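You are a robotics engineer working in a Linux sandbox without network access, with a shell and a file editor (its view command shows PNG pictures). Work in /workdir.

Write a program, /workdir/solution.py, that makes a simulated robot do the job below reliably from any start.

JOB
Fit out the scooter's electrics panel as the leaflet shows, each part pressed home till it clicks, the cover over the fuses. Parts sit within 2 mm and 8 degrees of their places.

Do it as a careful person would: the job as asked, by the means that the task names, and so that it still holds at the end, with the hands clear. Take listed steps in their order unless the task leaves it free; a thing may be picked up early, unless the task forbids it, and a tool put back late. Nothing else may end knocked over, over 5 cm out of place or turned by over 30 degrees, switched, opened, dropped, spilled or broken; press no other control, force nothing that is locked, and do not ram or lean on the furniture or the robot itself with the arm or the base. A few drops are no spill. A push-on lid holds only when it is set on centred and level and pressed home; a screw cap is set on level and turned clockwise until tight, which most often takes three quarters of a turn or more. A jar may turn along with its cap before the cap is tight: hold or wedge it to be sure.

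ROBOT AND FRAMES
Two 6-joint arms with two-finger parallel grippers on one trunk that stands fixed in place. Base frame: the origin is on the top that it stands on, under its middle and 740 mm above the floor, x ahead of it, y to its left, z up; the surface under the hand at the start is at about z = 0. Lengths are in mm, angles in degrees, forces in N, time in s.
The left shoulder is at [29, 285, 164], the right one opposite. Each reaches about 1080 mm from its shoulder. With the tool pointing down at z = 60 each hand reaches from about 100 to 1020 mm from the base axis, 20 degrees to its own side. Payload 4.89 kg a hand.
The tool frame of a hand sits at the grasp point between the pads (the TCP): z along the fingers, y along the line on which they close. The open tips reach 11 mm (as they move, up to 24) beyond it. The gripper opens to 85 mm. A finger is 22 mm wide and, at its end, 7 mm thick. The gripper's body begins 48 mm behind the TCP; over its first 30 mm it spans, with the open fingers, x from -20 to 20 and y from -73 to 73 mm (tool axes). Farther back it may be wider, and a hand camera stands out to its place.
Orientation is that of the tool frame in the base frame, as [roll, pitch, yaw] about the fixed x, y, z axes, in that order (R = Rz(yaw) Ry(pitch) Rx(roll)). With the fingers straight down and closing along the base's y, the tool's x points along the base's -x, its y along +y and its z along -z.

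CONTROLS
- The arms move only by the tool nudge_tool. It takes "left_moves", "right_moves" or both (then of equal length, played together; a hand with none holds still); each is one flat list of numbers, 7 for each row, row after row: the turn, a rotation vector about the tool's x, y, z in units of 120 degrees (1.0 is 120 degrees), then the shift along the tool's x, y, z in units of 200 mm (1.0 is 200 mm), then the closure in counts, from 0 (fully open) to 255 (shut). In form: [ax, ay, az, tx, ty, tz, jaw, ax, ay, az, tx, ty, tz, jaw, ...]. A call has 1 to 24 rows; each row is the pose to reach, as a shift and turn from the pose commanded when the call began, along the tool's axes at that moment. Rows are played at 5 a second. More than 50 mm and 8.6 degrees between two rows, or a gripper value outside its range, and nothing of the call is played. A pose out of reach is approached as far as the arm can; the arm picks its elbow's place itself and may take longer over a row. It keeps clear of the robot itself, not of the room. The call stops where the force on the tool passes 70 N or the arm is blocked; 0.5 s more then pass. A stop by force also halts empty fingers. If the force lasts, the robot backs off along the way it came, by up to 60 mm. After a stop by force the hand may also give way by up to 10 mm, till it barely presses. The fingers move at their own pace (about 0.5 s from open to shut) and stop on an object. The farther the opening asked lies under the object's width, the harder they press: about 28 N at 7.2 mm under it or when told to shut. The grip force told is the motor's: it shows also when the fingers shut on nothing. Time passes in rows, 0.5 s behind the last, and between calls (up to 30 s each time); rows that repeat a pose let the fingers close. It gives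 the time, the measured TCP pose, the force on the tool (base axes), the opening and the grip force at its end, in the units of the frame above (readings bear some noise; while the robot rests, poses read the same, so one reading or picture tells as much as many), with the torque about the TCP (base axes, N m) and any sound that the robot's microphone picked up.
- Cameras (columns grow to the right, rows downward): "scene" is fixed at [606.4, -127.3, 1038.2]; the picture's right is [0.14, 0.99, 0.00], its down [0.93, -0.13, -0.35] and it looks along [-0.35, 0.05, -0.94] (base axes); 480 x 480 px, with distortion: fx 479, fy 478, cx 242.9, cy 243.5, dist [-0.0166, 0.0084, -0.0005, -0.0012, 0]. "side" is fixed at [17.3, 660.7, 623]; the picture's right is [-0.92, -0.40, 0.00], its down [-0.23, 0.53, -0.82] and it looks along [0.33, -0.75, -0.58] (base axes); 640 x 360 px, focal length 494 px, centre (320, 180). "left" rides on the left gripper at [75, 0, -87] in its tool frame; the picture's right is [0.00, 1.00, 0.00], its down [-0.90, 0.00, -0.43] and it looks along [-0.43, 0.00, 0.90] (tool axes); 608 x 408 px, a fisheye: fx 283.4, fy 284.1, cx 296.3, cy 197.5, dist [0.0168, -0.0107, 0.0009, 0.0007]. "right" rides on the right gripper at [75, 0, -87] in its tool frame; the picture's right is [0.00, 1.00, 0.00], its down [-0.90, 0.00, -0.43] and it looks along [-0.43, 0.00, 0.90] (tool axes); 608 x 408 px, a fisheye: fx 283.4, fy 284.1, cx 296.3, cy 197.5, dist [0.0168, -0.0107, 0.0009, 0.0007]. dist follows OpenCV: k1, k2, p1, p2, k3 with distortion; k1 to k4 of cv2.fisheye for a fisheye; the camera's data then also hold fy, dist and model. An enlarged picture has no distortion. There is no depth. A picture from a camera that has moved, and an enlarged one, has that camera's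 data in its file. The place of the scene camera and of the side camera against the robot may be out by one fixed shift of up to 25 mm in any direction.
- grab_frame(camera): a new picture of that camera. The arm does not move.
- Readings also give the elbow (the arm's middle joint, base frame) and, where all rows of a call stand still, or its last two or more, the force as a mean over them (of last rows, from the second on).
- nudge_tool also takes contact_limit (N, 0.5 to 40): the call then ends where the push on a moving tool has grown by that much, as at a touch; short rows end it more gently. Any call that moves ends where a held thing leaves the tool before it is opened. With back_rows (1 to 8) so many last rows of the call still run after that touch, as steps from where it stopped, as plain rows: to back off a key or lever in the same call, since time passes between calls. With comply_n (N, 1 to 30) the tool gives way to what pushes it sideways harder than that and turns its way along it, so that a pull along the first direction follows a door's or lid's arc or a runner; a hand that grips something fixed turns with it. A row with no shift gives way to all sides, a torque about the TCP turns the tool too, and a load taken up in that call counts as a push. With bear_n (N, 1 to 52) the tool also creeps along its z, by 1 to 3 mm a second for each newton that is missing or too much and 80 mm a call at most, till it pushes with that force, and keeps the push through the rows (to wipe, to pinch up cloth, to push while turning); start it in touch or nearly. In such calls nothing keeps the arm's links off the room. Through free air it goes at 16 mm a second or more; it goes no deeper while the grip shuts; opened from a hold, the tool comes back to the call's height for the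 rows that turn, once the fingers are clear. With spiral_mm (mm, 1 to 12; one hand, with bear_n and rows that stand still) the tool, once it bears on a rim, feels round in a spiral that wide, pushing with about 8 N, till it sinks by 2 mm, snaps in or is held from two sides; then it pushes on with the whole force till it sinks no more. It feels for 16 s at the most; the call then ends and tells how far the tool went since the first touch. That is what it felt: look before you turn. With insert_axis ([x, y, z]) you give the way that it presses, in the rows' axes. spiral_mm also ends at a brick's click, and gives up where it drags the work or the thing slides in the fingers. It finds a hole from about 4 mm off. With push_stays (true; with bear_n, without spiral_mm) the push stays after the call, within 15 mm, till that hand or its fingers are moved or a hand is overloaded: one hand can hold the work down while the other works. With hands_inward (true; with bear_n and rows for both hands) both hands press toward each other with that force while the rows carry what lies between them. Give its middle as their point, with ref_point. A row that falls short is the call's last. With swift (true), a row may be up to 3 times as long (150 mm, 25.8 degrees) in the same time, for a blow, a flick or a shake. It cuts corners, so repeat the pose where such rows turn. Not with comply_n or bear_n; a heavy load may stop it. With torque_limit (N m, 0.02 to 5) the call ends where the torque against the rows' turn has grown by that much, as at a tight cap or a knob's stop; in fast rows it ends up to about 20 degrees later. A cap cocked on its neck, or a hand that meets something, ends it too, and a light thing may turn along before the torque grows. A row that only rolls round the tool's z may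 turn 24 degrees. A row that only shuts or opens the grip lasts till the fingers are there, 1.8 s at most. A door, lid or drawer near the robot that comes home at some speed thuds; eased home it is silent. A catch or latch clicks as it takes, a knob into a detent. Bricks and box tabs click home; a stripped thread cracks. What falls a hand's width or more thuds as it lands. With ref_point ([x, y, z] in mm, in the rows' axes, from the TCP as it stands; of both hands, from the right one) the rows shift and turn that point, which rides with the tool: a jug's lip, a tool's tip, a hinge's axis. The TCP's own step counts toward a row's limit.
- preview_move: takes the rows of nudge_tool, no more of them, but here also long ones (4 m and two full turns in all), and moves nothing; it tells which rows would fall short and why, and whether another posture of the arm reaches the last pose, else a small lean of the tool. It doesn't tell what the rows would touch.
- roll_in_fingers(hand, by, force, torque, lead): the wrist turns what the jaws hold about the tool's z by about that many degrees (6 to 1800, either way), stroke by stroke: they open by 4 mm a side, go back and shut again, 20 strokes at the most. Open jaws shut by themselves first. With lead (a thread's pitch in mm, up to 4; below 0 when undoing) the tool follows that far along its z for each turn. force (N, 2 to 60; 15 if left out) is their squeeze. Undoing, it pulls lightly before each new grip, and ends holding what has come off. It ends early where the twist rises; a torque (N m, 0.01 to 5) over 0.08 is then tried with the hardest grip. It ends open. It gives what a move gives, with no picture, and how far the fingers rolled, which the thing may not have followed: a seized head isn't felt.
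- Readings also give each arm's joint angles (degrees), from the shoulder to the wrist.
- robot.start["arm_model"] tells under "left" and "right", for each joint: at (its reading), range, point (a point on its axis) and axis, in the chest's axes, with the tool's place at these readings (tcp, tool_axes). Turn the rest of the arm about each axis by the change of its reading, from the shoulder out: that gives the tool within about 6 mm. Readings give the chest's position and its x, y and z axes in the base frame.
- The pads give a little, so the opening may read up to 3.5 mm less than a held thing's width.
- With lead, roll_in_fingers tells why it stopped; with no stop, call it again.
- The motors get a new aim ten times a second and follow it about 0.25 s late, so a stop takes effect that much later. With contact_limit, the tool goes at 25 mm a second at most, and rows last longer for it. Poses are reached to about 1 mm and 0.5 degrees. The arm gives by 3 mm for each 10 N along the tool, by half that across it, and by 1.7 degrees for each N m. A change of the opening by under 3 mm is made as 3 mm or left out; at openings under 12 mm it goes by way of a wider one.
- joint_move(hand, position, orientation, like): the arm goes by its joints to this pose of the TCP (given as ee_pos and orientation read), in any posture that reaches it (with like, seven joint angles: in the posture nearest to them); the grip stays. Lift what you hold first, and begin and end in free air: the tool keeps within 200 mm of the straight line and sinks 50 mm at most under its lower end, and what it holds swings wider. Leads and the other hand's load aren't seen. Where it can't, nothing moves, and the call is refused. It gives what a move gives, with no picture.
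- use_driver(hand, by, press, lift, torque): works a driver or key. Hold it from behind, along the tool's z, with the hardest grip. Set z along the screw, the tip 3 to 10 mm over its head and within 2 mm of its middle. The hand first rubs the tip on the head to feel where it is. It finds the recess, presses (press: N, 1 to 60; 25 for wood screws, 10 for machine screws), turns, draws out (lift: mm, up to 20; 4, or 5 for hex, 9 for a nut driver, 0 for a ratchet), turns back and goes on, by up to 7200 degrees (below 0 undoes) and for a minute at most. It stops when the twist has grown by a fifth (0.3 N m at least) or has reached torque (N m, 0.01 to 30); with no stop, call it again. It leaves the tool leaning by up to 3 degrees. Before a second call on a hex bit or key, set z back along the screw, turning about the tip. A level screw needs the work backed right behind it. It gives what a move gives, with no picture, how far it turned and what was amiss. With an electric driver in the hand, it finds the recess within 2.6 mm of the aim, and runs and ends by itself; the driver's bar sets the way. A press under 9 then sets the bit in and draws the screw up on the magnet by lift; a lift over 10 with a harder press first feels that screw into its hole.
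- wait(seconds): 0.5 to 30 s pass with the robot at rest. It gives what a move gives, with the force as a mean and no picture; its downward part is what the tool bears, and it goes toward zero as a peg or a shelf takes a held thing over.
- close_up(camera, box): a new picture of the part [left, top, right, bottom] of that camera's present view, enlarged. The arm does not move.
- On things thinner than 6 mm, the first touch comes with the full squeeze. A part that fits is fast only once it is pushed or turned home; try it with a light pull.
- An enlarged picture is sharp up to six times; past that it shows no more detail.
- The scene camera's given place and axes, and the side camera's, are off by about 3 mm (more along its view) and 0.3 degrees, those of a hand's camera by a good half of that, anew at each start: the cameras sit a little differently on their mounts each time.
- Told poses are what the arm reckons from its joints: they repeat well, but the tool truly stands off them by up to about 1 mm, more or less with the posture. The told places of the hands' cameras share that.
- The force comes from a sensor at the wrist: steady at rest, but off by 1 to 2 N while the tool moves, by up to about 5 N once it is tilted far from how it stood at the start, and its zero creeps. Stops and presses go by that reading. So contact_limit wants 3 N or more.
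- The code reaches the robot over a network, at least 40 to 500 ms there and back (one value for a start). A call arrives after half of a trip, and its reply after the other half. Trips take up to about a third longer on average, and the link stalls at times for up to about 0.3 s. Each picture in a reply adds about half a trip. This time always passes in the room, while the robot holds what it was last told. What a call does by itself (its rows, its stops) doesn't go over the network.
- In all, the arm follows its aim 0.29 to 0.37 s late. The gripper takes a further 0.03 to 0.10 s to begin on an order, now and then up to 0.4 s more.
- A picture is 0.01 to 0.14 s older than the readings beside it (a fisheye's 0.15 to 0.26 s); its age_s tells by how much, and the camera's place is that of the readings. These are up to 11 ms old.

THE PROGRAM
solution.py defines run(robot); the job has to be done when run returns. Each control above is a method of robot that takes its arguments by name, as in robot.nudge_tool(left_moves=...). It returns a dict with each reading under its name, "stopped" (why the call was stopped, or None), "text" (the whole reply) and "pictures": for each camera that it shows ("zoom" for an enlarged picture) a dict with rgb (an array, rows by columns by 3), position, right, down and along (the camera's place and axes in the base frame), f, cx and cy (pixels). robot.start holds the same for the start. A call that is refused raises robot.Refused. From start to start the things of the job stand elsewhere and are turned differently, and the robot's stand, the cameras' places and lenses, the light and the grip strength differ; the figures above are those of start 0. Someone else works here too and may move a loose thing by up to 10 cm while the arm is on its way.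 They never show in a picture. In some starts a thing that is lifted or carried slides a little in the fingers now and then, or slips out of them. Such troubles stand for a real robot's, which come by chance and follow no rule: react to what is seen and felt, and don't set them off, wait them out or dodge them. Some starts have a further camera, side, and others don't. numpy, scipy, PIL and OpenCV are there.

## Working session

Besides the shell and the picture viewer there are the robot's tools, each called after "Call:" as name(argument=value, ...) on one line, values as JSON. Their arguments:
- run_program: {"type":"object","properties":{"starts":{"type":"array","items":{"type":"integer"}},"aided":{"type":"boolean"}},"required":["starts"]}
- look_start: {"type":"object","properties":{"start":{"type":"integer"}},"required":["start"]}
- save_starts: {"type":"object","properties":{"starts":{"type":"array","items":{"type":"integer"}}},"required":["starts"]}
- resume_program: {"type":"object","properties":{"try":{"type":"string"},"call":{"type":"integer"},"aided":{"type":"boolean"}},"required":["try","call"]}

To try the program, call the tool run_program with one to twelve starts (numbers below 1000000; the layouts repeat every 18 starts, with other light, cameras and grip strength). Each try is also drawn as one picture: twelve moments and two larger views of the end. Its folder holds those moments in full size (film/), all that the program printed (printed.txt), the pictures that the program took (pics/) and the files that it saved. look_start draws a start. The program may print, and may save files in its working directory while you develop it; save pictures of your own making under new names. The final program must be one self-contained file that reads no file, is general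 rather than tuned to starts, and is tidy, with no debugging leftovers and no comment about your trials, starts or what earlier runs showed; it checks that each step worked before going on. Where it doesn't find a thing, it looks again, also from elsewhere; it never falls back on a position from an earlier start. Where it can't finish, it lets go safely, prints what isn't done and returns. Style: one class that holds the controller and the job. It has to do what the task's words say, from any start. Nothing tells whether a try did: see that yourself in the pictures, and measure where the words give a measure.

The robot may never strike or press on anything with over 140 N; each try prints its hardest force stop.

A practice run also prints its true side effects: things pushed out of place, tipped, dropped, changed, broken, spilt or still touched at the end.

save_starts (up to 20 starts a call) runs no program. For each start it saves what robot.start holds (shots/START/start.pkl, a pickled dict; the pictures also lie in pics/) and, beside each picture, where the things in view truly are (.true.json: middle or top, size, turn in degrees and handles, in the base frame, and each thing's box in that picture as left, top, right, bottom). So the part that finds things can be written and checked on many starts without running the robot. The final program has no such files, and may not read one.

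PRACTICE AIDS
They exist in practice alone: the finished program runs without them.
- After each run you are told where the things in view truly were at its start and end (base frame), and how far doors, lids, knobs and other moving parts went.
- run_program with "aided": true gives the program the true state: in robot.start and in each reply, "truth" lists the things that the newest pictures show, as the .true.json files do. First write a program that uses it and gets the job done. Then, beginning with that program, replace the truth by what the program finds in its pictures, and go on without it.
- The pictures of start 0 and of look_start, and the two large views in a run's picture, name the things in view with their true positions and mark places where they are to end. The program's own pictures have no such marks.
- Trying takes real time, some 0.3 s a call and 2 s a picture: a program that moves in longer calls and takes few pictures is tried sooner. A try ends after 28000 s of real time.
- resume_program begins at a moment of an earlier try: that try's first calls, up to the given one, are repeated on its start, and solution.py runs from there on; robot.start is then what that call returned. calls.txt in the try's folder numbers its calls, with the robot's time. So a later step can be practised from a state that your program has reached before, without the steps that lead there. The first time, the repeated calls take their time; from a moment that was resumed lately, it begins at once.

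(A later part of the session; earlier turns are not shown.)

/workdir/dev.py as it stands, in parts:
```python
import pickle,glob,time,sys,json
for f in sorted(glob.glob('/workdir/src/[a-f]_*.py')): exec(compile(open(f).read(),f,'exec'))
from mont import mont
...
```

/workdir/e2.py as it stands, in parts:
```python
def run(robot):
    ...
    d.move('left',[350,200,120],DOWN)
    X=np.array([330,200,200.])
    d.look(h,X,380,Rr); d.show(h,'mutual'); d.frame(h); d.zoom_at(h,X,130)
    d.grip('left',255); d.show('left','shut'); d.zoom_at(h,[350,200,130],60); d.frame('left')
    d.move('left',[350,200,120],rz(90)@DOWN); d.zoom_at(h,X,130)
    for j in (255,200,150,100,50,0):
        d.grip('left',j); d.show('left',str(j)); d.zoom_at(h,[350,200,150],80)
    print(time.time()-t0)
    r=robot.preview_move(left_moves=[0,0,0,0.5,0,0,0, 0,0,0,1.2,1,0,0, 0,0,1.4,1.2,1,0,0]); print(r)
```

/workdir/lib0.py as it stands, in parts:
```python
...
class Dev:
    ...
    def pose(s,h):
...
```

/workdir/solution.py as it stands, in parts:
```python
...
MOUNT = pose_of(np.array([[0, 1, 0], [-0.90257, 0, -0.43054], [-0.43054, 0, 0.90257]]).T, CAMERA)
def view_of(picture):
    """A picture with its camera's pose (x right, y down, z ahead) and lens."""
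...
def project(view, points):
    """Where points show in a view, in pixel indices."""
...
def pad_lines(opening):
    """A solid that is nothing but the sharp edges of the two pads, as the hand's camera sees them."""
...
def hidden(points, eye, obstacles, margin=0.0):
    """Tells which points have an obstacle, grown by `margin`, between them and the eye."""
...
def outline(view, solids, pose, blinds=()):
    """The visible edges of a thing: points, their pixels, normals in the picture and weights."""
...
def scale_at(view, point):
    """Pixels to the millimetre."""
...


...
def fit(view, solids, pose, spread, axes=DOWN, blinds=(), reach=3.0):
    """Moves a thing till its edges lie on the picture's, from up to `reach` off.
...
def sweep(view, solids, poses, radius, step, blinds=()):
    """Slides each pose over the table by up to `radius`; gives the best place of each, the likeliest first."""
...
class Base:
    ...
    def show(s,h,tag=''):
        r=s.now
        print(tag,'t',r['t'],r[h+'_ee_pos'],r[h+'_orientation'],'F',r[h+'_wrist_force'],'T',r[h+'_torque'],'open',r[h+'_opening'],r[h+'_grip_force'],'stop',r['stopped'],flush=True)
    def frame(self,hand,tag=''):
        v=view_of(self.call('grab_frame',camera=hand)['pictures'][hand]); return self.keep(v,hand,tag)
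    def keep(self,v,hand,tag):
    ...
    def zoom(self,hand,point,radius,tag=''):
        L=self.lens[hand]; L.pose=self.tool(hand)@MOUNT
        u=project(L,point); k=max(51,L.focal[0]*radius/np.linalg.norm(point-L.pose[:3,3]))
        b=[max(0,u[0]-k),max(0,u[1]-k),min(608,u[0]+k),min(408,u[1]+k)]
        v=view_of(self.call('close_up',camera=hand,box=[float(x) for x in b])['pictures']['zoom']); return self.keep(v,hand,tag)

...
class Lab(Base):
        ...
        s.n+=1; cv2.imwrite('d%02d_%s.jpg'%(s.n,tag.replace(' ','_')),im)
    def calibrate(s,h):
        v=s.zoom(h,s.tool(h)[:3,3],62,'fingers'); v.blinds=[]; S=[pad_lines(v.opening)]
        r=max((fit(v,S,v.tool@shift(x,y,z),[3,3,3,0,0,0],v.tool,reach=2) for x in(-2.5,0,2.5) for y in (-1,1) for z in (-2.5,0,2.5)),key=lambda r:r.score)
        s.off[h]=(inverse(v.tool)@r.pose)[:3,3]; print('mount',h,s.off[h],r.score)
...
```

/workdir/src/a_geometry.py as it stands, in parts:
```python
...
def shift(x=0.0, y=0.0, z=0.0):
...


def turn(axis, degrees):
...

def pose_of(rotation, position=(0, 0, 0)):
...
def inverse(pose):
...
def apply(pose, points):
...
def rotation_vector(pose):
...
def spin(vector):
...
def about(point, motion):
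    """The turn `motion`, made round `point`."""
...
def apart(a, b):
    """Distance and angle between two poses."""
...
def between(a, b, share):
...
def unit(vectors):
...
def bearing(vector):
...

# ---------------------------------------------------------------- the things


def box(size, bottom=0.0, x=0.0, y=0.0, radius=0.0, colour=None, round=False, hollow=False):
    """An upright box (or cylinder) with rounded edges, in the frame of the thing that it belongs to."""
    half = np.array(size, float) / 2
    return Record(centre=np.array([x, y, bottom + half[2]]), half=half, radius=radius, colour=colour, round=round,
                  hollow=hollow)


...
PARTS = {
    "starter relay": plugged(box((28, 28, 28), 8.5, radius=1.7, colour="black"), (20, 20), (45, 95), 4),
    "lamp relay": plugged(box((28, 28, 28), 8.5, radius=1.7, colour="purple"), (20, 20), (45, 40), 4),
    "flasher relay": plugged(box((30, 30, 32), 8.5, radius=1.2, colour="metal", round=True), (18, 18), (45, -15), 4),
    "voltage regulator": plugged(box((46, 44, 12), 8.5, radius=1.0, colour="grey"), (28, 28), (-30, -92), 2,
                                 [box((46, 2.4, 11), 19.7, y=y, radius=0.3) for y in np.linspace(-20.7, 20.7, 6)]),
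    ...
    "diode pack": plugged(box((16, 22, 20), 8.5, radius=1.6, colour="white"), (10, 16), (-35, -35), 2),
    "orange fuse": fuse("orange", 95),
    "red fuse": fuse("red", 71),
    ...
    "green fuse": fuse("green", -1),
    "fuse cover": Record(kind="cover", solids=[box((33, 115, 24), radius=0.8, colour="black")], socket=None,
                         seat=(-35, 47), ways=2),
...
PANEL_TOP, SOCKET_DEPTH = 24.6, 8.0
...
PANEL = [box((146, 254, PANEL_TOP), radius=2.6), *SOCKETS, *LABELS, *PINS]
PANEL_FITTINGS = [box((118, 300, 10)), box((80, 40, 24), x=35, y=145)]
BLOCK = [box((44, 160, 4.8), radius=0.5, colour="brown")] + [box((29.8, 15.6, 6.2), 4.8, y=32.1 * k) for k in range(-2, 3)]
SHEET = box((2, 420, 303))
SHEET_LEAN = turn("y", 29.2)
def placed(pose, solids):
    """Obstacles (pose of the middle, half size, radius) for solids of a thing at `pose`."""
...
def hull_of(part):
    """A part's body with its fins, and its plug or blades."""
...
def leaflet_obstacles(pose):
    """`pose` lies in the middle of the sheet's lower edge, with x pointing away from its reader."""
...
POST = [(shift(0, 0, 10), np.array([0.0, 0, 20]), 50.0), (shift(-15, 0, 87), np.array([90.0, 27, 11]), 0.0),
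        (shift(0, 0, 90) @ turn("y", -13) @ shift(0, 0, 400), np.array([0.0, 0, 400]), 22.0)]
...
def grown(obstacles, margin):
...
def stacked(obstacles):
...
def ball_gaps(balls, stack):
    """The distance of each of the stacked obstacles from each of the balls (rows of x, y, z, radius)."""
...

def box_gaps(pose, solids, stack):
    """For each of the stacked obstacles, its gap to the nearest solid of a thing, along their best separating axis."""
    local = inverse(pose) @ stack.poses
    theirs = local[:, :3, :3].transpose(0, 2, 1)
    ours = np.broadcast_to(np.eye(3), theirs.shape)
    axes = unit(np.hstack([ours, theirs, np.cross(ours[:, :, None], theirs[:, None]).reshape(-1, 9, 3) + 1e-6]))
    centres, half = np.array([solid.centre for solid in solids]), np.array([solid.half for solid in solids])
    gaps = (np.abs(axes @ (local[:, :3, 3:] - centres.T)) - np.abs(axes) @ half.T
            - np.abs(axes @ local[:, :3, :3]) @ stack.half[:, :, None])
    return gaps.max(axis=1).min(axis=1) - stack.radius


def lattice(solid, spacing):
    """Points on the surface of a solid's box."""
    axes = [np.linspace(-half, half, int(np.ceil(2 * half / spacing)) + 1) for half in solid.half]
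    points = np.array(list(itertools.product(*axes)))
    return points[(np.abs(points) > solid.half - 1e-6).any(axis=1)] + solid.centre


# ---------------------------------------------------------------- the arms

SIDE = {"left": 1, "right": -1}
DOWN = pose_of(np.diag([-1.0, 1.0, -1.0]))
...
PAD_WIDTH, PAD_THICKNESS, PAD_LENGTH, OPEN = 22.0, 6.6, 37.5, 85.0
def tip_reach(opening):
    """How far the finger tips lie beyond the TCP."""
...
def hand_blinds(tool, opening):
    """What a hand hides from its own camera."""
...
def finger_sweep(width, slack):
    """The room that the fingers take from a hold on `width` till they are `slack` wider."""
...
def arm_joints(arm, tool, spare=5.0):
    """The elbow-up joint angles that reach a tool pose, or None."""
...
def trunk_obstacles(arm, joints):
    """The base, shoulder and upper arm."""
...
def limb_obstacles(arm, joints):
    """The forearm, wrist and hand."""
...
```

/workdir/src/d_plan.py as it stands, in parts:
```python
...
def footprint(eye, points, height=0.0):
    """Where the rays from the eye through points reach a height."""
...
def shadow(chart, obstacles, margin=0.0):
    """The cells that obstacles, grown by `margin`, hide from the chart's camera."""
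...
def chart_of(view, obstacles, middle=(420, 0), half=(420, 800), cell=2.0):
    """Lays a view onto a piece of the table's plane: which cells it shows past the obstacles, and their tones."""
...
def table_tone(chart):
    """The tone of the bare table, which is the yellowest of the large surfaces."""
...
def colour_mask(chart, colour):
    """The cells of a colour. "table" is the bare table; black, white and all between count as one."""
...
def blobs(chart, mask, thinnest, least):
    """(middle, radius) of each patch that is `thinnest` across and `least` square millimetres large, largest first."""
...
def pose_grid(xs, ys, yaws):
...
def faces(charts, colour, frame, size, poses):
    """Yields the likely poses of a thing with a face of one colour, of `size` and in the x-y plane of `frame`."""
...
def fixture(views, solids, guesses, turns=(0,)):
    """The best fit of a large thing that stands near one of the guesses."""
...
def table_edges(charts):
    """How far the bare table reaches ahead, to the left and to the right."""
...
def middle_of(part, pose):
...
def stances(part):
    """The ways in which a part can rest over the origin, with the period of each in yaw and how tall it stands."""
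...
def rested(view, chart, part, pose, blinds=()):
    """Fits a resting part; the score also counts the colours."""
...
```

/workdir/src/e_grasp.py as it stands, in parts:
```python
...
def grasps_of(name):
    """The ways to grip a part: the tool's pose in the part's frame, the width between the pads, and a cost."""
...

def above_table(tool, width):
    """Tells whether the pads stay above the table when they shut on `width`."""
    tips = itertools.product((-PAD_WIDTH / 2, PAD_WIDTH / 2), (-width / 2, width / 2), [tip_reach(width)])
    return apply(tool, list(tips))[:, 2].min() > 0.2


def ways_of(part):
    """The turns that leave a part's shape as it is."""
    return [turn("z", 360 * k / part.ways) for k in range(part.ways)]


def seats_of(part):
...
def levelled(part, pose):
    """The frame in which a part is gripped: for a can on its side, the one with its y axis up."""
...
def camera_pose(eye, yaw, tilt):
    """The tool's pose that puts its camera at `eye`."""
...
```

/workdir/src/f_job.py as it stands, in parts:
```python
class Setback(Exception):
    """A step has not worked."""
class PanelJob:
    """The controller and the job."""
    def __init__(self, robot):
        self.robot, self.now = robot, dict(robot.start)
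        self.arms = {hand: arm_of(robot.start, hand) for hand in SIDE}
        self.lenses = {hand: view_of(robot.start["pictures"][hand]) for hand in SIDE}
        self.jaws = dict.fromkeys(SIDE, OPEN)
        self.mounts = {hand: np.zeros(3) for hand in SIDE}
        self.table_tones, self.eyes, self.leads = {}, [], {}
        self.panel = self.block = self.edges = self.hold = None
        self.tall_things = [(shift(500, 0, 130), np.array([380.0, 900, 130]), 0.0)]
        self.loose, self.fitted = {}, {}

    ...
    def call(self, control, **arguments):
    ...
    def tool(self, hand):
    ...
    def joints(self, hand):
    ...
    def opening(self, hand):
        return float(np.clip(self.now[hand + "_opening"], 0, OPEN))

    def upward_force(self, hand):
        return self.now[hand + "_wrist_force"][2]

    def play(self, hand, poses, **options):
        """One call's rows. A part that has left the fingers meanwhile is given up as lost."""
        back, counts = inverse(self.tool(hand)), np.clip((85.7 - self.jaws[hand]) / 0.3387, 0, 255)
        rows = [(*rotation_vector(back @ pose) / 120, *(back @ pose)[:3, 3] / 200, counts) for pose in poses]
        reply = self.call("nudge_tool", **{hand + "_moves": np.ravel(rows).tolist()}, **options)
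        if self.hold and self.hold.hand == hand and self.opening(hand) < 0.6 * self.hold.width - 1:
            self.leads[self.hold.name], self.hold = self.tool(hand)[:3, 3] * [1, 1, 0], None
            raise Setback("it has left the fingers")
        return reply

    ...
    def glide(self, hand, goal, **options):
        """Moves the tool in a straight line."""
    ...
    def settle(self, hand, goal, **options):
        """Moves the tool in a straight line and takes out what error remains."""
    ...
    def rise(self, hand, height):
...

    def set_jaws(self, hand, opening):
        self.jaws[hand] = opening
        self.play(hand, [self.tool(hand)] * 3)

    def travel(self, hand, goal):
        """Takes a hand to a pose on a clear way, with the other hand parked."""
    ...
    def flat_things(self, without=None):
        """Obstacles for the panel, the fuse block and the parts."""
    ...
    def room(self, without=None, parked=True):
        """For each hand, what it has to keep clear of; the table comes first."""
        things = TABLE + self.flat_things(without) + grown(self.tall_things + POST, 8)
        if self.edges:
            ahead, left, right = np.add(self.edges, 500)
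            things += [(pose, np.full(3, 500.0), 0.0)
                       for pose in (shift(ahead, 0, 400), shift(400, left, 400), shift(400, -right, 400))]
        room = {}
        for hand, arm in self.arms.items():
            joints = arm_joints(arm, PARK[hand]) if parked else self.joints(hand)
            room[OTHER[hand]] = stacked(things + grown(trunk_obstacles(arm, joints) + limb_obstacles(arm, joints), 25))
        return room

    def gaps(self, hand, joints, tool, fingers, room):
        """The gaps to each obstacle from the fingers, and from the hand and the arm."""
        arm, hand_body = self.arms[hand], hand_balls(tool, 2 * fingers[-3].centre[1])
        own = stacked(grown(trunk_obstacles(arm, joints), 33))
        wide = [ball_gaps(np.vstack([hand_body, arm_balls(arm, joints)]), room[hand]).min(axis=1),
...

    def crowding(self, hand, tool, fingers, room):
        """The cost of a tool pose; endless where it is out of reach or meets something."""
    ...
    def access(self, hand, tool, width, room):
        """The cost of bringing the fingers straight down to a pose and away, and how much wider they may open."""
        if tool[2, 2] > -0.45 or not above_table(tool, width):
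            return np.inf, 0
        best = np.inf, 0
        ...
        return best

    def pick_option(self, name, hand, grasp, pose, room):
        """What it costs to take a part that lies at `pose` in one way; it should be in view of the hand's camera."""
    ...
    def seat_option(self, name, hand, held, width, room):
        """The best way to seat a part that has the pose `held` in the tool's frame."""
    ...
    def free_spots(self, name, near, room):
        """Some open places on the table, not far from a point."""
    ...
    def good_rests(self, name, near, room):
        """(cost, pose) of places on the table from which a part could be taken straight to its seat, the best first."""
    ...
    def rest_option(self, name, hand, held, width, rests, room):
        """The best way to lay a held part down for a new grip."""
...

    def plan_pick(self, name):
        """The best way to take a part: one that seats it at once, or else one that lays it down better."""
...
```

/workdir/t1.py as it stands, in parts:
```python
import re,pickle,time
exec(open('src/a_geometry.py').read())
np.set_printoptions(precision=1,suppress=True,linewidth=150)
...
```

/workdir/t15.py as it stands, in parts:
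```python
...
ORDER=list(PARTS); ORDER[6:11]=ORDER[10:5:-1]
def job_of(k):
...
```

```bash
cd /workdir; cat > t16.py <<'E'
from t15 import *
import collections
for a in sys.argv[1:]:
    k,n=a.split(':'); k=int(k); n=[x for x in PARTS if n in x][0]; J=job_of(k)
    for m in ORDER[:ORDER.index(n)]: del J.loose[m]; J.fitted[m]=seats_of(PARTS[m])[0]
    room=J.room(n); pose=J.loose[n].pose; C=collections.Counter()
    for h in SIDE:
        for g in grasps_of(n):
            T=levelled(PARTS[n],pose)@g.pose
            if T[2,2]>-.45 or not above_table(T,g.width): continue
            j=arm_joints(J.arms[h],T,7)
            if j is None: C[h,'ik']+=1; continue
            f,w=J.gaps(h,j,T,finger_sweep(g.width,7),room); N=len(f)
            if f.min()<0: C[h,'fine',tuple(room[h].poses[f.argmin()][:3,3].round().astype(int).tolist())]+=1
            elif w.min()<0: i=w.argmin(); C[h,'wide',tuple(room[h].poses[i][:3,3].round().astype(int).tolist()) if i<N else 'own%d'%(i-N)]+=1
            else: C[h,'ok']+=1
    print(a,pose[:3,3].round(),round(bearing(pose[:3,2])),dict(C.most_common(7)))
E
python t16.py 3:star 3:lamp 3:flas 3:blue 3:oran 5:star 5:lamp 7:flas 8:star 8:flas 9:star 9:lamp 9:flas 11:lamp 11:flas 13:lamp 14:lamp | sed "s/'//g"
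```

```text
3:star [308. 333.  14.] 175 {(left, ik): 63, (right, ok): 62, (left, ok): 30, (right, wide, (64, 345, 164)): 18, (right, ik): 18, (right, fine, (348, 277, 12)): 8, (left, fine, (348, 277, 12)): 6}
3:lamp [129. 169.  14.] 127 {(left, ik): 70, (right, wide, (64, 345, 164)): 61, (left, ok): 24, (right, wide, (-35, 276, 350)): 14, (right, wide, (-90, 0, 480)): 12, (left, wide, (-90, 0, 480)): 10, (right, ok): 10}
3:flas [215. 310.  15.] -169 {(left, ik): 85, (right, wide, (64, 345, 164)): 39, (right, fine, (60, 420, 79)): 26, (right, ok): 25, (left, ok): 20, (right, ik): 12, (right, wide, (400, 0, -50)): 5}
3:blue [101.  -9.   3.] -141 {(left, fine, (0, 0, 10)): 24, (right, fine, (0, 0, 10)): 24, (right, ok): 5, (left, wide, (-15, 0, 87)): 4, (right, wide, (-15, 0, 87)): 4, (left, ik): 3, (left, ok): 3}
3:oran [158.  -0.   3.] 101 {(left, ok): 14, (right, ok): 14, (left, wide, (-15, 0, 87)): 9, (right, wide, (-15, 0, 87)): 9, (left, wide, (283, 40, 44)): 4, (right, wide, (283, 40, 44)): 4, (left, wide, (0, 0, 10)): 3}
5:star [179.  -4.  14.] 163 {(right, ok): 51, (left, ok): 50, (left, wide, (-15, 0, 87)): 30, (right, ik): 21, (right, wide, (-15, 0, 87)): 19, (left, wide, (64, -345, 164)): 12, (right, wide, (-90, 0, 480)): 12}
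5:lamp [100. 201.  14.] 46 {(left, ik): 82, (right, wide, (64, 345, 164)): 68, (left, ok): 19, (right, wide, (-36, 276, 350)): 16, (right, wide, (-90, 0, 480)): 12, (left, wide, (-90, 0, 480)): 10, (right, ok): 6}
7:flas [166.  56.  15.] -119 {(left, ok): 59, (right, ok): 51, (left, wide, (-15, 0, 87)): 31, (right, ik): 30, (right, wide, (-90, 0, 480)): 18, (left, ik): 13, (right, wide, (-15, 0, 87)): 8}
8:star [111. -21.  14.] 107 {(right, fine, (0, 0, 10)): 44, (left, ik): 34, (left, fine, (0, 0, 10)): 21, (right, fine, (-15, 0, 87)): 18, (left, ok): 16, (right, ok): 16, (left, fine, (-15, 0, 87)): 14}
8:flas [645. 191.  15.] -101 {(right, fine, (650, -113, 70)): 42, (right, ik): 36, (left, fine, (650, -113, 70)): 34, (left, ik): 28, (left, wide, (650, -113, 70)): 21, (right, wide, (589, -107, 130)): 19, (left, ok): 16}
9:star [209.  41.  14.] 85 {(right, fine, (310, 81, 12)): 65, (left, fine, (310, 81, 12)): 52, (left, ok): 36, (right, ok): 30, (left, ik): 16, (right, wide, (-90, 0, 480)): 12, (left, wide, (400, 0, -50)): 3}
9:lamp [277. 304.  14.] -172 {(left, ik): 76, (right, ok): 63, (left, ok): 28, (right, wide, (64, 345, 164)): 15, (right, ik): 12, (right, wide, (533, 65, 130)): 6, (right, wide, (-36, 276, 350)): 6}
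9:flas [154. 335.  15.] 91 {(left, ik): 96, (right, fine, (60, 420, 79)): 94, (right, ik): 18, (left, wide, own3): 14, (left, wide, own1): 2}
11:lamp [314. 423.  14.] -177 {(left, ik): 63, (right, ok): 46, (left, ok): 43, (right, ik): 42, (right, wide, (64, 345, 164)): 12, (right, wide, (60, 420, 79)): 6, (left, wide, (400, 0, -50)): 4}
11:flas [155. 185.  15.] 68 {(left, ik): 76, (right, wide, (64, 345, 164)): 56, (right, ik): 29, (left, ok): 25, (right, ok): 8, (right, wide, (-15, 0, 87)): 6, (right, wide, (-36, 276, 350)): 4}
13:lamp [217. 112.  14.] -91 {(right, fine, (309, 30, 12)): 73, (left, fine, (309, 30, 12)): 58, (left, ok): 27, (right, ok): 23, (left, ik): 18, (right, wide, (-90, 0, 480)): 10, (left, wide, (58, 119, 12)): 6}
14:lamp [452.  95.  14.] -69 {(left, fine, (360, 30, 12)): 68, (right, fine, (360, 30, 12)): 67, (left, fine, (405, 125, 47)): 18, (right, fine, (405, 125, 47)): 18, (left, ok): 14, (right, ok): 14, (left, wide, (630, 45, 130)): 10}
```

```bash
cd /workdir; cat > t17.py <<'E'
from t15 import *
J=job_of(5); n='starter relay'; room=J.room(n); pose=J.loose[n].pose
R=J.good_rests(n,pose[:3,3],room); print(len(R),[round(r[0],2) for r in R[:5]],J.free_spots(n,pose[:3,3],room))
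print([(s.tallness,s.pose[:3,3]) for s in stances(PARTS[n])], len(grasps_of(n)))
E
python t17.py; grep -l preview runs/*/calls.txt | head; grep -h -A3 -i "short" runs/00[2-5]*/printed.txt | cut -c1-400 | head -20
```

```text
84 [np.float64(1.32), np.float64(1.32), np.float64(1.32), np.float64(1.32), np.float64(1.32)] [array([225., 325.]), array([ 250., -375.]), array([475., 275.]), array([250., 400.]), array([ 325., -400.]), array([350., 400.]), array([450., 350.])]
[(np.float64(1.3035714285714286), array([0., 0., 0.])), (np.float64(1.3035714285714286), array([ 0. ,  0. , 36.5])), (np.float64(1.0), array([ 0. , 22.5, 14. ]))] 576
runs/005_start2/calls.txt
```

```bash
cd /workdir; python - <<'E'
p='src/e_grasp.py'; s=open(p).read()
old=s[s.index('def above_table('):s.index('def ways_of(')]
s=s.replace(old,'''def from_above(tool, width):
    """Tells whether the hand comes from above, with pads that stay over the table when they shut on `width`."""
    tips = itertools.product((-PAD_WIDTH / 2, PAD_WIDTH / 2), (-width / 2, width / 2), [tip_reach(width)])
    return tool[2, 2] < -0.45 and apply(tool, list(tips))[:, 2].min() > 0.2


''')
open(p,'w').write(s)
p='src/f_job.py'; s=open(p).read()
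s=s.replace("if tool[2, 2] > -0.45 or not above_table(tool, width):","if not from_above(tool, width):").replace("above_table(","from_above(")
s=s.replace("own = stacked(grown(trunk_obstacles(arm, joints), 33))","own = stacked(grown(trunk_obstacles(arm, joints), 25))")
s=s.replace("limb_obstacles(arm, joints), 25))","limb_obstacles(arm, joints), 20))")
open(p,'w').write(s)
p='src/a_geometry.py'; s=open(p).read()
old=s[s.index('def box_gaps('):s.index('def lattice(')]
s=s.replace(old,'''def box_gaps(pose, solids, stack):
    """The gap from each of the stacked obstacles to the nearest solid of a thing.

    It is taken along the best separating axis, or from the solids' corners where the obstacle is round.
    """
    local = inverse(pose) @ stack.poses
    theirs = local[:, :3, :3].transpose(0, 2, 1)
    ours = np.broadcast_to(np.eye(3), theirs.shape)
    axes = unit(np.hstack([ours, theirs, np.cross(ours[:, :, None], theirs[:, None]).reshape(-1, 9, 3) + 1e-6]))
    centres, half = np.array([solid.centre for solid in solids]), np.array([solid.half for solid in solids])
    gaps = (np.abs(axes @ (local[:, :3, 3:] - centres.T)) - np.abs(axes) @ half.T
            - np.abs(axes @ local[:, :3, :3]) @ stack.half[:, :, None]).max(axis=1).min(axis=1) - stack.radius
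    blunt = stack.radius > 25
    if blunt.any():
        corners = apply(pose, (centres[:, None] + half[:, None] * CORNERS).reshape(-1, 3))
        round_ones = Record(poses=stack.poses[blunt], half=stack.half[blunt], radius=stack.radius[blunt])
        gaps[blunt] = ball_gaps(np.pad(corners, ((0, 0), (0, 1))), round_ones).min(axis=1)
    return gaps


''')
s=s.replace('''def box(size,''','''CORNERS = np.array(list(itertools.product((-1, 1), repeat=3)))


def box(size,''').replace('''the things


CORNERS''','''the things

CORNERS''')
open(p,'w').write(s)
E
sed -i 's/above_table/from_above/' t16.py
export OMP_NUM_THREADS=1; (python t15.py 3 5 7 8 > o1.txt 2>&1 &  python t15.py 9 11 13 14 > o2.txt 2>&1; wait); cat o1.txt o2.txt;  grep -n preview runs/005_start2/calls.txt | head -3 | cut -c1-300; head -c 1500 runs/005_start2/printed.txt
```

```text
3 20s star l*15v 3.0|lamp l*15^ 3.8|flas l*45^ 4.0|volt r0^ 0.0|igni r0^ 0.0|diod l*30v 5.3|gree l*0^ 4.3|yell r60^ 2.4|blue NONE|red  l*0^ 5.3|oran r*0^ 5.3|cov l0^ 0.1
5 21s star r*0^ 3.8|lamp l*30v 3.9|flas l45^ 0.8|volt r0^ 0.0|igni r0^ 0.0|diod l*0^ 4.2|gree l*0^ 5.0|yell r*30^ 6.7|blue r*0^ 4.5|red  l*15^ 5.8|oran r*0^ 3.7|cov l0^ 0.1
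7 15s star l45^ 0.8|lamp l30v 0.9|flas l*0^ 3.0|volt r0^ 0.0|igni r0^ 0.0|diod l*15v 5.1|gree r60^ 2.3|yell r60^ 2.4|blue r60^ 3.7|red  r*0^ 4.5|oran r*0^ 3.8|cov l0^ 0.1
8 18s star r*15v 4.6|lamp r30v 1.4|flas l*15v 3.3|volt r0^ 0.0|igni r0^ 0.0|diod l30v 2.4|gree r*30^ 6.7|yell r*0^ 4.7|blue r*0^ 5.0|red  r*0^ 4.4|oran r*0^ 3.8|cov l0^ 0.1
9 20s star r*0^ 4.7|lamp l*15^ 3.3|flas r*60^ 6.3|volt l0^ 0.0|igni r0^ 0.0|diod l*0^ 4.8|gree r*15v 5.0|yell r60^ 2.4|blue r60^ 2.4|red  r60^ 2.5|oran r*0^ 3.7|cov l0^ 0.1
11 18s star l45^ 0.8|lamp l*15v 2.9|flas l*15v 3.6|volt r15^ 0.1|igni l15^ 0.1|diod l*0^ 5.3|gree r60^ 3.1|yell r*0^ 4.5|blue r60^ 3.1|red  l*0^ 5.2|oran r*15v 4.4|cov l0^ 0.1
13 11s star l45^ 0.8|lamp l*15v 4.0|flas l30^ 1.3|volt r15v 0.1|igni r0^ 0.0|diod l30v 2.4|gree r60^ 2.3|yell r*15v 5.9|blue r60^ 2.7|red  r*0^ 4.9|oran r*15v 4.9|cov l0^ 0.1
14 12s star l45^ 1.0|lamp l*0^ 4.4|flas l47v 4.8|volt r0^ 0.0|igni r30v 0.5|diod r30v 3.8|gree r60^ 2.3|yell l60^ 2.9|blue r*0^ 5.0|red  r*0^ 4.4|oran r*0^ 3.8|cov l0^ 0.1
66:66 80.2 s preview_move
look t 6.4 [352.6, 100.5, 114.6] [179.9, -25.5, -90.1] F [1.4, -1.0, 1.4] T [0.18, 0.18, -0.08] open 85.3 0.1 q [53.6, 31.8, 0.0, 81.7, 92.4, 104.6, -33.5] stop None {}
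look t 8.6 [353.0, 219.7, 114.8] [179.9, -25.6, -90.1] F [0.8, -0.1, 0.7] T [0.05, 0.08, -0.1] open 85.3 0.0 q [58.8, 47.4, 0.0, 54.4, 79.4, 102.8, -28.5] stop None {}
look t 12.5 [343.2, 70.0, 117.7] [179.7, -0.1, -179.8] F [-0.3, 0.1, 0.7] T [-0.02, -0.04, 0.0] open 85.3 0.2 q [46.2, 16.4, 0.0, 106.4, 122.9, 89.7, 46.0] stop None {}
look t 14.7 [341.0, 190.5, 118.2] [-179.8, -0.1, -179.8] F [-0.2, 0.2, 0.7] T [-0.02, -0.06, -0.01] open 85.3 0.0 q [53.8, 29.3, 0.0, 87.0, 116.0, 90.1, 53.6] stop None {}
look t 17.8 [335.2, 39.7, 111.9] [-179.8, 15.2, -120.0] F [-1.0, 0.3, -0.5] T [-0.02, -0.16, -0.04] open 85.3 0.0 q [42.6, 8.9, 0.0, 123.3, 146.9, 85.7, -16.9] stop None {}
look t 19.9 [335.8, 159.1, 112.5] [-179.9, 14.9, -120.1] F [-0.9, 0.0, 0.4] T [0.0, -0.16, -0.03] open 85.3 0.0 q [51.7, 21.5, 0.0, 105.9, 142.3, 88.0, -7.9] stop None {}
voltage regulator t 24.9 [446.9, -105.3, 104.2] [-179.9, -25.7, 179.9] F [0.1, 0.6, -0.6] T [-0.05, 0.03, 0.06] open 85.3 0.1 q [19.4, 19.4, 0.0, 101.5, 96.5, 81.8, 17.7] stop None {}
voltage regulator t 27.3 [373.8, -105.0, 100.3] [179.8, 20.1, 179.9] F [-0.3, -0.2, 0.7] T [-0.01, 0.01, 0.0] open 85.3 0.1 q [33.6, 1.0, 0.0, 136.8, 154.9, 100.8, 32.0] stop None {}
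voltage regulator t 30.4 [401.4, -144.8, 100.5] [-179.9, 20.1, -110.0] F [-1.1, -0.3, 0.0] T [0.03, -0.17, -0.0
```

```bash
cd /workdir; sed -i 's/grown(self.tall_things + POST, 8)/grown(self.tall_things, 8) + grown(POST, 4)/' src/f_job.py
cat > src/g_look.py <<'E'

    # ------------------------------------------------------------ looking

    def view(self, hand, picture):
        view, tool = view_of(picture), self.tool(hand)
        view.pose[:3, 3] -= tool[:3, :3] @ self.mounts[hand]
        view.blinds = hand_blinds(tool, self.opening(hand))
        return view

    def look(self, hand):
        return self.view(hand, self.call("grab_frame", camera=hand)["pictures"][hand])

    def zoom(self, hand, point, radius):
        lens = self.lenses[hand]
        lens.pose = self.tool(hand) @ MOUNT
        size, half = np.array(lens.rgb.shape[1::-1]), min(max(51.0, radius * scale_at(lens, point)), 200.0)
        middle = np.clip(project(lens, point), half, size - half)
        frame = [*map(float, middle - half), *map(float, middle + half)]
        return self.view(hand, self.call("close_up", camera=hand, box=frame)["pictures"]["zoom"])

    def calibrate(self, hand):
        """Finds from the open pads how far the hand's camera sits off its told place."""
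        tool, pads = self.tool(hand), [pad_lines(self.opening(hand))]
        view = self.zoom(hand, tool[:3, 3], 62)
        view.blinds, starts = [], itertools.product((-2.5, 0, 2.5), (-1, 1), (-2.5, 0, 2.5))
        best = max((fit(view, pads, tool @ shift(*start), [3, 3, 3, 0, 0, 0], tool, reach=2) for start in starts),
                   key=lambda found: found.score)
        if best.score > 0.6:
            self.mounts[hand] += (inverse(tool) @ best.pose)[:3, 3]

    def bulk(self, hand):
        """What stands between a hand's camera and the table, besides its own fingers."""
        things = POST + limb_obstacles(self.arms[OTHER[hand]], self.joints(OTHER[hand]))
        return things + [piece for side, arm in self.arms.items() for piece in trunk_obstacles(arm, self.joints(side))]

    def table_chart(self, hand, view):
        chart = chart_of(view, grown(self.bulk(hand), 2))
        chart.seen &= chart.steep
        chart.table = self.table_tones[hand] if hand in self.table_tones else table_tone(chart)
        return chart

    def survey(self):
        """Finds the panel, the leaflet, the fuse block and the table's edges, and then the parts."""
        for hand in SIDE:
            self.rise(hand, max(350 - self.tool(hand)[2, 3], 0))
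        views, charts = [], []
        for hand, station in STATIONS:
            self.travel(hand, station)
            if not self.mounts[hand].any():
                self.calibrate(hand)
            views.append(self.look(hand))
            charts.append(self.table_chart(hand, views[-1]))
            self.table_tones[hand] = charts[-1].table
        self.edges = table_edges(charts)
        guesses = faces(charts, "grey", shift(z=PANEL_TOP), 2 * PANEL[0].half[:2],
                        pose_grid(range(200, 560, 15), range(-300, 301, 15), range(-90, 90, 12)))
        rough = fixture(views, PANEL, itertools.islice(guesses, 2), (0, 180))
        if rough.score < 0.4:
            raise Setback("the panel is not to be seen")
        self.panel = rough.pose
        for chart in charts:
            chart.seen &= ~shadow(chart, placed(self.panel, PANEL[:1] + PANEL_FITTINGS), 4)
        leaflet = next(faces(charts, "white", SHEET_LEAN @ shift(z=100) @ turn("y", 90), (200, 420),
                             pose_grid(range(380, 760, 12), range(-360, 361, 15), range(-30, 31, 10))))
        sheet = fixture(views, [SHEET], [leaflet @ SHEET_LEAN])
        self.tall_things = leaflet_obstacles(sheet.pose @ inverse(SHEET_LEAN) if sheet.score > 0.4 else leaflet)
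        for chart in charts:
            chart.seen &= ~shadow(chart, self.tall_things, 6)
        guesses = faces(charts, "brown", shift(z=5), 2 * BLOCK[0].half[:2],
                        pose_grid(range(140, 600, 12), range(-500, 501, 20), range(-90, 90, 15)))
        blocks = [fixture(views, BLOCK, [guess]) for guess in itertools.islice(guesses, 4)]
        self.block = blocks[np.argmax([block.score - 0.03 * rank for rank, block in enumerate(blocks)])].pose
        for hand, station in (STATIONS[3], STATIONS[2], STATIONS[1], STATIONS[0]):
            if len(self.loose) < len(PARTS):
                self.travel(hand, station)
                self.scan(hand)

    def examine(self, hand, point, radius, without):
        """An enlarged view of a place and its chart; the known things, but for one part, are marked in both."""
        view = self.zoom(hand, point, radius)
        chart = chart_of(view, self.tall_things, footprint(view.pose[:3, 3], point), (radius + 50,) * 2, 1.0)
        others = [thing for thing in self.flat_things(without) + self.bulk(hand)
                  if np.linalg.norm(thing[0][:2, 3] - point[:2]) < radius + 100 + np.linalg.norm(thing[1]) + thing[2]]
        chart.table, chart.known = self.table_tones[hand], shadow(chart, others, 2)
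        view.blinds += grown(others, -3) + self.tall_things
        return view, chart

    def scan(self, hand):
        """Looks for parts where none is known to lie, and forgets those that have gone."""
        chart = self.table_chart(hand, self.look(hand))
        self.eyes.append(chart.eye)
        x, y, (ahead, left, right) = chart.points[..., 0], chart.points[..., 1], np.subtract(self.edges, 10)
        chart.seen &= (x > 20) & (x < ahead) & (y < left) & (-y < right) & ~shadow(chart, self.tall_things, 6)
        for name, found in list(self.loose.items()):
            place = shadow(chart, placed(found.pose, PARTS[name].solids[:1]))
            if place.any() and colour_mask(chart, "table")[place].mean() > 0.9:
                self.leads[name] = self.loose.pop(name).pose[:3, 3]
        families = {}
        for name, part in PARTS.items():
            if name not in self.fitted:
                families.setdefault(part.solids[0].colour if part.solids[0].colour in HUES else "grey", []).append(name)
        for colour, names in families.items():
            mask = colour_mask(chart, colour)
            for _ in range(2 * len(names) + 1):
                found = blobs(chart, mask & ~shadow(chart, self.flat_things(), 3), *((6, 90) if colour in HUES else (10, 200)))
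                if not found:
                    break
                point, radius = found[0]
                if not self.identify(hand, names, point, radius):
                    mask &= np.linalg.norm(chart.points - point, axis=2) > radius + 2

    def identify(self, hand, names, point, radius):
        """Notes the part, out of some, that lies at a patch of the table. Tells whether there is one."""
        view, chart = self.examine(hand, point, min(radius, 75) + 22, None)
        sightings = {name: recognise(view, chart, PARTS[name], point,
                                     np.clip(radius + 6 - np.sort(PARTS[name].solids[0].half)[1], 9, 36)) for name in names}
        name = max(sightings, key=lambda name: sightings[name].score)
        found = sightings[name]
        if found.score < 0.5 or found.share < 0.6:
            if found.score > 0.3:
                self.leads[name] = point
            return False
        if name in self.loose and self.loose[name].score > found.score:
            return False
        self.loose[name] = found
        return True

    def viewpoint(self, point, distance):
        """A hand and a pose with a clear view of a point, if possible from where none has looked yet."""
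        room, options = self.room(), []
        for hand, yaw, tilt in itertools.product(SIDE, range(0, 360, 45), (-10, 10, 30)):
            sight = apply(turn("z", yaw) @ turn("y", tilt) @ DOWN, unit([-0.15, 0, 1]))
            eye = point - distance * sight
            tool = camera_pose(eye, yaw, tilt)
            cost = self.crowding(hand, tool, finger_sweep(OPEN, 0), room)
            if cost < np.inf and not hidden(point[None] + [0, 0, 8], eye, self.tall_things + POST)[0]:
                cost += np.abs(arm_joints(self.arms[hand], tool) - self.joints(hand)).max() / 120 + 4 * (1 + sight[2])
                options.append((cost + sum(np.linalg.norm(eye - old) < 70 for old in self.eyes), hand, tool))
        return min(options, key=lambda option: option[0])[1:] if options else None

    def lookouts(self, name):
        """Yields the places from which to look for a part, the likeliest first."""
        followed = None
        for place in [*STATIONS, *itertools.product((180, 480), (0, -280, 280, -480, 480))]:
            if name in self.leads and self.leads[name] is not followed:
                followed = self.leads[name]
                yield self.viewpoint(followed, 290)
            yield place if place[0] in SIDE else self.viewpoint(np.array([*place, 0.0]), 330)

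    def find(self, name):
        for lookout in self.lookouts(name):
            if lookout:
                self.travel(*lookout)
                self.set_jaws(lookout[0], OPEN)
                self.scan(lookout[0])
            if name in self.loose:
                return
        raise Setback("it is not to be seen")

    def relocate(self, hand, name):
        """Measures, from just above it, where a part lies now."""
        part, known = PARTS[name], self.loose[name].pose
        middle = middle_of(part, known)
        view, chart = self.examine(hand, middle, np.linalg.norm(part.solids[0].half) + 22, name)
        guesses = sweep(view, part.solids, [about(middle, turn("z", yaw)) @ known for yaw in (0, -5, 5)], 7, 0.8)
        same = [rested(view, chart, part, pose) for pose in [known, *guesses]]
        other = recognise(view, chart, part, middle, 12)
        other.score -= 0.05
        found = max([*same, other], key=lambda result: result.score)
        if found.score < 0.45:
            self.leads[name] = self.loose.pop(name).pose[:3, 3]
            raise Setback("it is not where it was")
        leaning = fit(view, part.solids, found.pose, [2, 2, 2, 8, 8, 3], reach=1.5)
        pose = leaning.pose if leaning.score > found.edges + 0.1 else found.pose
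        found.pose = min((pose @ way for way in ways_of(part)), key=lambda turned: apart(turned, known)[1])
        self.loose[name] = found

    def measure_hold(self, view):
        """Finds how the held part sits in the fingers."""
        hold, tool = self.hold, self.tool(self.hold.hand)
        part, pose = PARTS[hold.name], tool @ hold.pose
        middle, along, across = middle_of(part, pose), pose[:3, 2], tool[:3, 1]
        axes, results = pose_of(np.array([np.cross(across, along), across, along]).T), []
        for x, z, pitch in [(0, 0, 0), *itertools.product((-5, 0, 5), (-5, 0, 5), (-10, 0, 10))]:
            start = shift(*tool[:3, :3] @ [x, 0, z]) @ about(middle, spin(pitch * across)) @ pose
            found = fit(view, part.solids, start, [2, 1, 2, 0.5, 4, 4 if part.solids[0].round else 0.5], axes)
            moved = np.linalg.norm(middle_of(part, found.pose) - middle) + apart(found.pose, pose)[1] / 3
            results.append((found.score - 0.012 * moved - 0.05 * (moved > 3), found))
        found = max(results, key=lambda result: result[0])[1]
        if found.score > 0.3:
            hold.pose = inverse(tool) @ found.pose
        return found

    def measure_panel(self, view, blinds=()):
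        """The panel's pose as one view shows it, which is truest for the arm's posture of the moment."""
        parts = [thing for name, seat in self.fitted.items() for thing in placed(self.panel @ seat, hull_of(PARTS[name]))]
        found = max((fit(view, PANEL, shift(x, y) @ self.panel, [3, 3, 0.7, 0, 0, 0.6], blinds=[*blinds, *parts])
                     for x, y in ((0, 0), (-2, -2), (-2, 2), (2, -2), (2, 2))), key=lambda found: found.score)
        return found.pose if found.score > 0.3 else self.panel
E
cat > src/h_work.py <<'E'

    # ------------------------------------------------------------ handling

    def pick(self, name):
        """Takes a part up. Tells whether the grip is meant to seat it."""
        part, plan = PARTS[name], self.plan_pick(name)
        if plan is None:
            raise Setback("the fingers cannot get at it")
        hand, width = plan.hand, plan.grasp.width
        self.jaws[hand] = width + plan.slack
        self.travel(hand, shift(z=HOVER) @ plan.tool)
        self.relocate(hand, name)
        fresh = self.pick_option(name, hand, plan.grasp, self.loose[name].pose, self.room(name))
        if fresh.cost > plan.cost + 2 or np.greater(apart(fresh.tool, plan.tool), (15, 15)).any():
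            raise Setback("it lies otherwise than it seemed")
        self.jaws[hand] = width + fresh.slack
        self.glide(hand, shift(z=HOVER - 5) @ fresh.tool)
        self.glide(hand, shift(z=5) @ fresh.tool, contact_limit=7)
        self.settle(hand, fresh.tool, contact_limit=7)
        self.set_jaws(hand, 0)
        self.leads[name] = self.loose.pop(name).pose[:3, 3]
        if not -4 < self.opening(hand) - width < 2:
            self.set_jaws(hand, width + fresh.slack)
            raise Setback("the fingers did not shut on it")
        self.hold = Record(name=name, hand=hand, pose=fresh.held, width=width, direct=plan.direct)
        self.rise(hand, HOVER)

    def let_go(self, slack):
        hand, width, self.hold = self.hold.hand, self.hold.width, None
        self.set_jaws(hand, width + slack)
        self.rise(hand, HOVER)

    def lay_down(self):
        """Lays the held part where the next grip can seat it."""
        hold, room = self.hold, self.room()
        rests = self.good_rests(hold.name, self.tool(hold.hand)[:3, 3], room)
        rest = self.rest_option(hold.name, hold.hand, hold.pose, hold.width, rests, room)
        if rest.cost == np.inf:
            raise Setback("there is no place to lay it down")
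        goal = rest.pose @ inverse(hold.pose)
        self.travel(hold.hand, shift(z=HOVER) @ goal)
        self.glide(hold.hand, shift(z=14) @ goal)
        start = self.tool(hold.hand)
        self.play(hold.hand, [between(start, goal, share) for share in (*np.linspace(0.3, 1, 8), 1)], contact_limit=5)
        self.loose[hold.name] = Record(pose=rest.pose, score=0.5)
        self.let_go(rest.slack)

    def press(self, hand, goal):
        """Pushes down to a pose and past it till something clicks, and eases off again. Tells whether it clicked."""
        free, clicked = self.upward_force(hand), False
        depth = self.tool(hand)[2, 3] - goal[2, 3]
        for step in (depth - 5, 4.5, 3, 3, 3, 3):
            here = self.tool(hand)
            reply = self.play(hand, [shift(z=-step * share) @ here for share in (0.34, 0.67, 1, 1)])
            push, height = self.upward_force(hand) - free, self.tool(hand)[2, 3] - goal[2, 3]
            clicked = "snap" in reply["text"] or "click" in reply["text"]
            if clicked or reply["stopped"] or push > 40 or (push > 14 and height > SOCKET_DEPTH - 1.5):
                break
        if push > 5:
            self.play(hand, [shift(z=(push - 2) / 3.5) @ self.tool(hand)] * 2)
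        return clicked

    def insert(self, seat):
        """Plugs the held part in."""
        hold, hand, part = self.hold, self.hold.hand, PARTS[self.hold.name]
        goal = self.panel @ seat.pose @ inverse(hold.pose)
        self.travel(hand, shift(z=SEAT_HOVER) @ goal)
        for attempt in range(3):
            view = self.zoom(hand, middle_of(part, self.tool(hand) @ hold.pose) - [0, 0, 15], 75)
            self.measure_hold(view)
            panel = self.measure_panel(view, placed(self.tool(hand) @ hold.pose, part.solids))
            goal = panel @ seat.pose @ inverse(hold.pose)
            self.settle(hand, shift(z=SOCKET_DEPTH + 4) @ goal)
            if self.press(hand, goal):
                self.fitted[hold.name] = seat.pose
                self.let_go(seat.slack)
                return
            self.glide(hand, shift(z=SEAT_HOVER) @ goal)
        hold.direct = False
        raise Setback("it does not click home")

    def recover(self):
        """Lifts a hand that has got stuck low down."""
        for hand in SIDE:
            if self.tool(hand)[2, 3] < 90:
                self.rise(hand, 30)

    # ------------------------------------------------------------ the job

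    def fit_part(self, name):
        for _ in range(8):
            try:
                if not self.hold:
                    if name not in self.loose:
                        self.find(name)
                    self.pick(name)
                hold = self.hold
                seat = self.seat_option(name, hold.hand, hold.pose, hold.width, self.room())
                if hold.direct and seat.cost < np.inf:
                    return self.insert(seat)
                self.lay_down()
            except Setback as setback:
                print(f"{name}: {setback}")
                self.recover()

    def run(self):
        self.survey()
        for name in PARTS:
            self.fit_part(name)
        for hand in SIDE:
            self.travel(hand, PARK[hand])
        for name in PARTS:
            if name not in self.fitted:
                print(f"Not done: the {name} is not fitted.")


def run(robot):
    PanelJob(robot).run()
E
python - <<'E'
p='/workdir/src/a_geometry.py'; s=open(p).read()
old=s[s.index('    "orange fuse": fuse'):s.index('    "fuse cover"')]
s=s.replace(old,''.join(reversed(old.splitlines(True))))
open(p,'w').write(s)
p='/workdir/dev.py'; s=open(p).read()
s=s.replace("for f in sorted(glob.glob('/workdir/src/[a-f]_*.py')): exec(compile(open(f).read(),f,'exec'))","open('/tmp/all.py','w').write(''.join(open(f).read() for f in sorted(glob.glob('/workdir/src/[a-h]_*.py')))); exec(compile(open('/tmp/all.py').read(),'/tmp/all.py','exec'))")
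open(p,'w').write(s)
E
sed -i 's/^ORDER=.*/ORDER=list(PARTS)/' t15.py
cat > debug.py <<'E'


# ================= development logging (not part of the final program)
import os, pickle, time, traceback
np.set_printoptions(precision=2, suppress=True, linewidth=200)
LOG = open('log.txt', 'w'); COUNT = [0, 0]; JOB = [None]
def log(*a): print('[%d %.0f]' % (COUNT[1], JOB[0].now['t']), *a, file=LOG, flush=True)
def tilt_of(T): return round(np.degrees(np.arccos(min(1, -T[2, 2]))))
def snap(v, items, tag):
    im = v.rgb[..., ::-1].copy()
    for solids, pose, bl in items:
        if pose is not None:
            for p in outline(v, solids, pose, bl).pixels: cv2.circle(im, tuple(np.round(p * 16).astype(int)), 14, (0, 255, 0), -1, cv2.LINE_AA, 4)
    cv2.imwrite('d%03d_%s.jpg' % (COUNT[1], tag.replace(' ', '_')), im)
def wrap(name):
    def deco(f):
        old = getattr(PanelJob, name); setattr(PanelJob, name, lambda s, *a, **k: f(s, lambda *b, **c: old(s, *b, **c), *a, **k))
    return deco
@wrap('call')
def _(s, old, control, **k):
    JOB[0] = s; COUNT[1] += 1; r = old(control, **k)
    extra = [l for l in r['text'].split('\n') if not l.startswith(('left', 'right', 't:', 'chest'))]
    if control == 'preview_move' or r.get('stopped') or any('heard' in l for l in extra): log('  reply', control, r.get('stopped'), extra)
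    if getattr(s, 'verbose', 0) and control == 'nudge_tool':
        h = 'left' if 'left_moves' in k else 'right'; log('    ', np.array(r[h + '_ee_pos']), 'F', np.array(r[h + '_wrist_force']), 'op', r[h + '_opening'])
    return r
@wrap('view')
def _(s, old, hand, p):
    v = s.last = old(hand, p); v.tool = s.tool(hand); v.hand = hand; v.opening = s.opening(hand)
    pickle.dump(Record(**{**vars(v), 'rgb': cv2.imencode('.png', v.rgb)[1]}), open('v%03d.pkl' % COUNT[1], 'wb')); return v
@wrap('calibrate')
def _(s, old, hand): old(hand); log('mount', hand, s.mounts[hand])
@wrap('survey')
def _(s, old):
    old(); log('panel', s.panel[:3, 3], round(bearing(s.panel[:3, 0]), 2), 'block', s.block[:2, 3], 'leaf', s.tall_things[0][0][:3, 3], 'edges', np.array(s.edges), 'missing', [n for n in PARTS if n not in s.loose])
_recognise = recognise; SEEN = []
def recognise(view, chart, part, *a, **k):
    r = _recognise(view, chart, part, *a, **k); SEEN.append(([n for n, p in PARTS.items() if p is part][0], r)); return r
@wrap('identify')
def _(s, old, hand, names, point, radius, *a):
    SEEN.clear(); ok = old(hand, names, point, radius, *a); R = sorted(SEEN, key=lambda x: -x[1].score); n, r = R[0]
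    log('identify', ok, point[:2], round(radius), [(m, round(x.score, 2)) for m, x in R[:2]], r.pose is not None and (r.pose[:3, 3], r.pose[2, 2].round(1), round(r.share, 2)))
    snap(s.last, [(PARTS[n].solids, r.pose, ())], 'id ' + n); return ok
@wrap('plan_pick')
def _(s, old, name):
    t = time.process_time(); p = old(name)
    log('PLAN', name, p and (p.hand, 'direct' if p.direct else 'relay', 'tilt', tilt_of(p.tool), 'camera', 'top' if p.tool[2, 0] > 0 else 'low', 'w', float(p.grasp.width), 'slack', p.slack, round(p.total, 1)), '%.1fs' % (time.process_time() - t)); return p
@wrap('relocate')
def _(s, old, hand, name):
    P = s.loose[name].pose; SEEN.clear()
    try: old(hand, name)
    except Setback:
        log('relocate FAILED', [round(r.score, 2) for _, r in SEEN]); snap(s.last, [(PARTS[name].solids, P, ())], 'gone ' + name); raise
    r = s.loose[name]; log('relocate', r.pose[:3, 3], 'moved', np.array(apart(P, r.pose)), 'score %.2f edges %.2f' % (r.score, r.edges), 'up', r.pose[2, :3]); snap(s.last, [(PARTS[name].solids, r.pose, ())], 'at ' + name)
@wrap('set_jaws')
def _(s, old, hand, o):
    old(hand, o)
    if o == 0: log('shut', s.opening(hand), s.now[hand + '_grip_force'], 'F', np.array(s.now[hand + '_wrist_force']))
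@wrap('measure_hold')
def _(s, old, v, *a, **k):
    H = s.hold.pose; r = old(v, *a, **k); c = PARTS[s.hold.name].solids[0].centre
    log('hold', apply(s.hold.pose, c) - apply(H, c), rotation_vector(s.hold.pose @ inverse(H)), 'score %.2f share %.2f' % (r.score, r.share), 'tilt', tilt_of(s.tool(s.hold.hand)), 'camera', 'top' if s.tool(s.hold.hand)[2, 0] > 0 else 'low')
    snap(v, [(PARTS[s.hold.name].solids, r.pose, ())], 'hold ' + s.hold.name); return r
@wrap('measure_panel')
def _(s, old, v, blinds=()):
    P = old(v, blinds); log('panel off', P[:3, 3] - s.panel[:3, 3], round(bearing(P[:3, 0]), 2))
    if s.hold: snap(v, [(PARTS[s.hold.name].solids, s.tool(s.hold.hand) @ s.hold.pose, ()), (PANEL, P, blinds)], 'hold ' + s.hold.name)
    return P
@wrap('press')
def _(s, old, hand, goal, *a, **k):
    log('press to', goal[:3, 3], 'F', np.array(s.now[hand + '_wrist_force'])); s.verbose = 1
    try: r = old(hand, goal, *a, **k)
    finally: s.verbose = 0
    log('PRESSED', s.hold and s.hold.name, r); return r
@wrap('lay_down')
def _(s, old, *a):
    n = s.hold.name; old(*a); log('laid', n, s.loose[n].pose[:3, 3] if n in s.loose else None)
_print = print
def print(*a, **k):
    if 'file' not in k: log('!!', *a)
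    _print(*a, **k)
_run = run
def run(robot):
    try: _run(robot)
    except Exception: log('CRASH', traceback.format_exc()); _print('CRASH', traceback.format_exc()[-600:])
    log('END cpu %.0f' % time.process_time())
E
cat > build.sh <<'E'
#!/bin/bash
cd /workdir; cat src/[a-h]_*.py > solution.py; [ "$1" = final ] || cat debug.py >> solution.py; python -m py_compile solution.py && wc -l solution.py
E
chmod +x build.sh; ./build.sh; OMP_NUM_THREADS=1 python t15.py 3
```

```text
1473 solution.py
3 19s star l*15v 3.0|lamp l*15^ 3.8|flas l*45^ 4.0|volt r0^ 0.0|igni r0^ 0.0|diod l*30v 5.3|gree l*0^ 4.3|yell r60^ 2.4|blue NONE|red  l*0^ 5.3|oran r*0^ 5.1|cov l0^ 0.1
```

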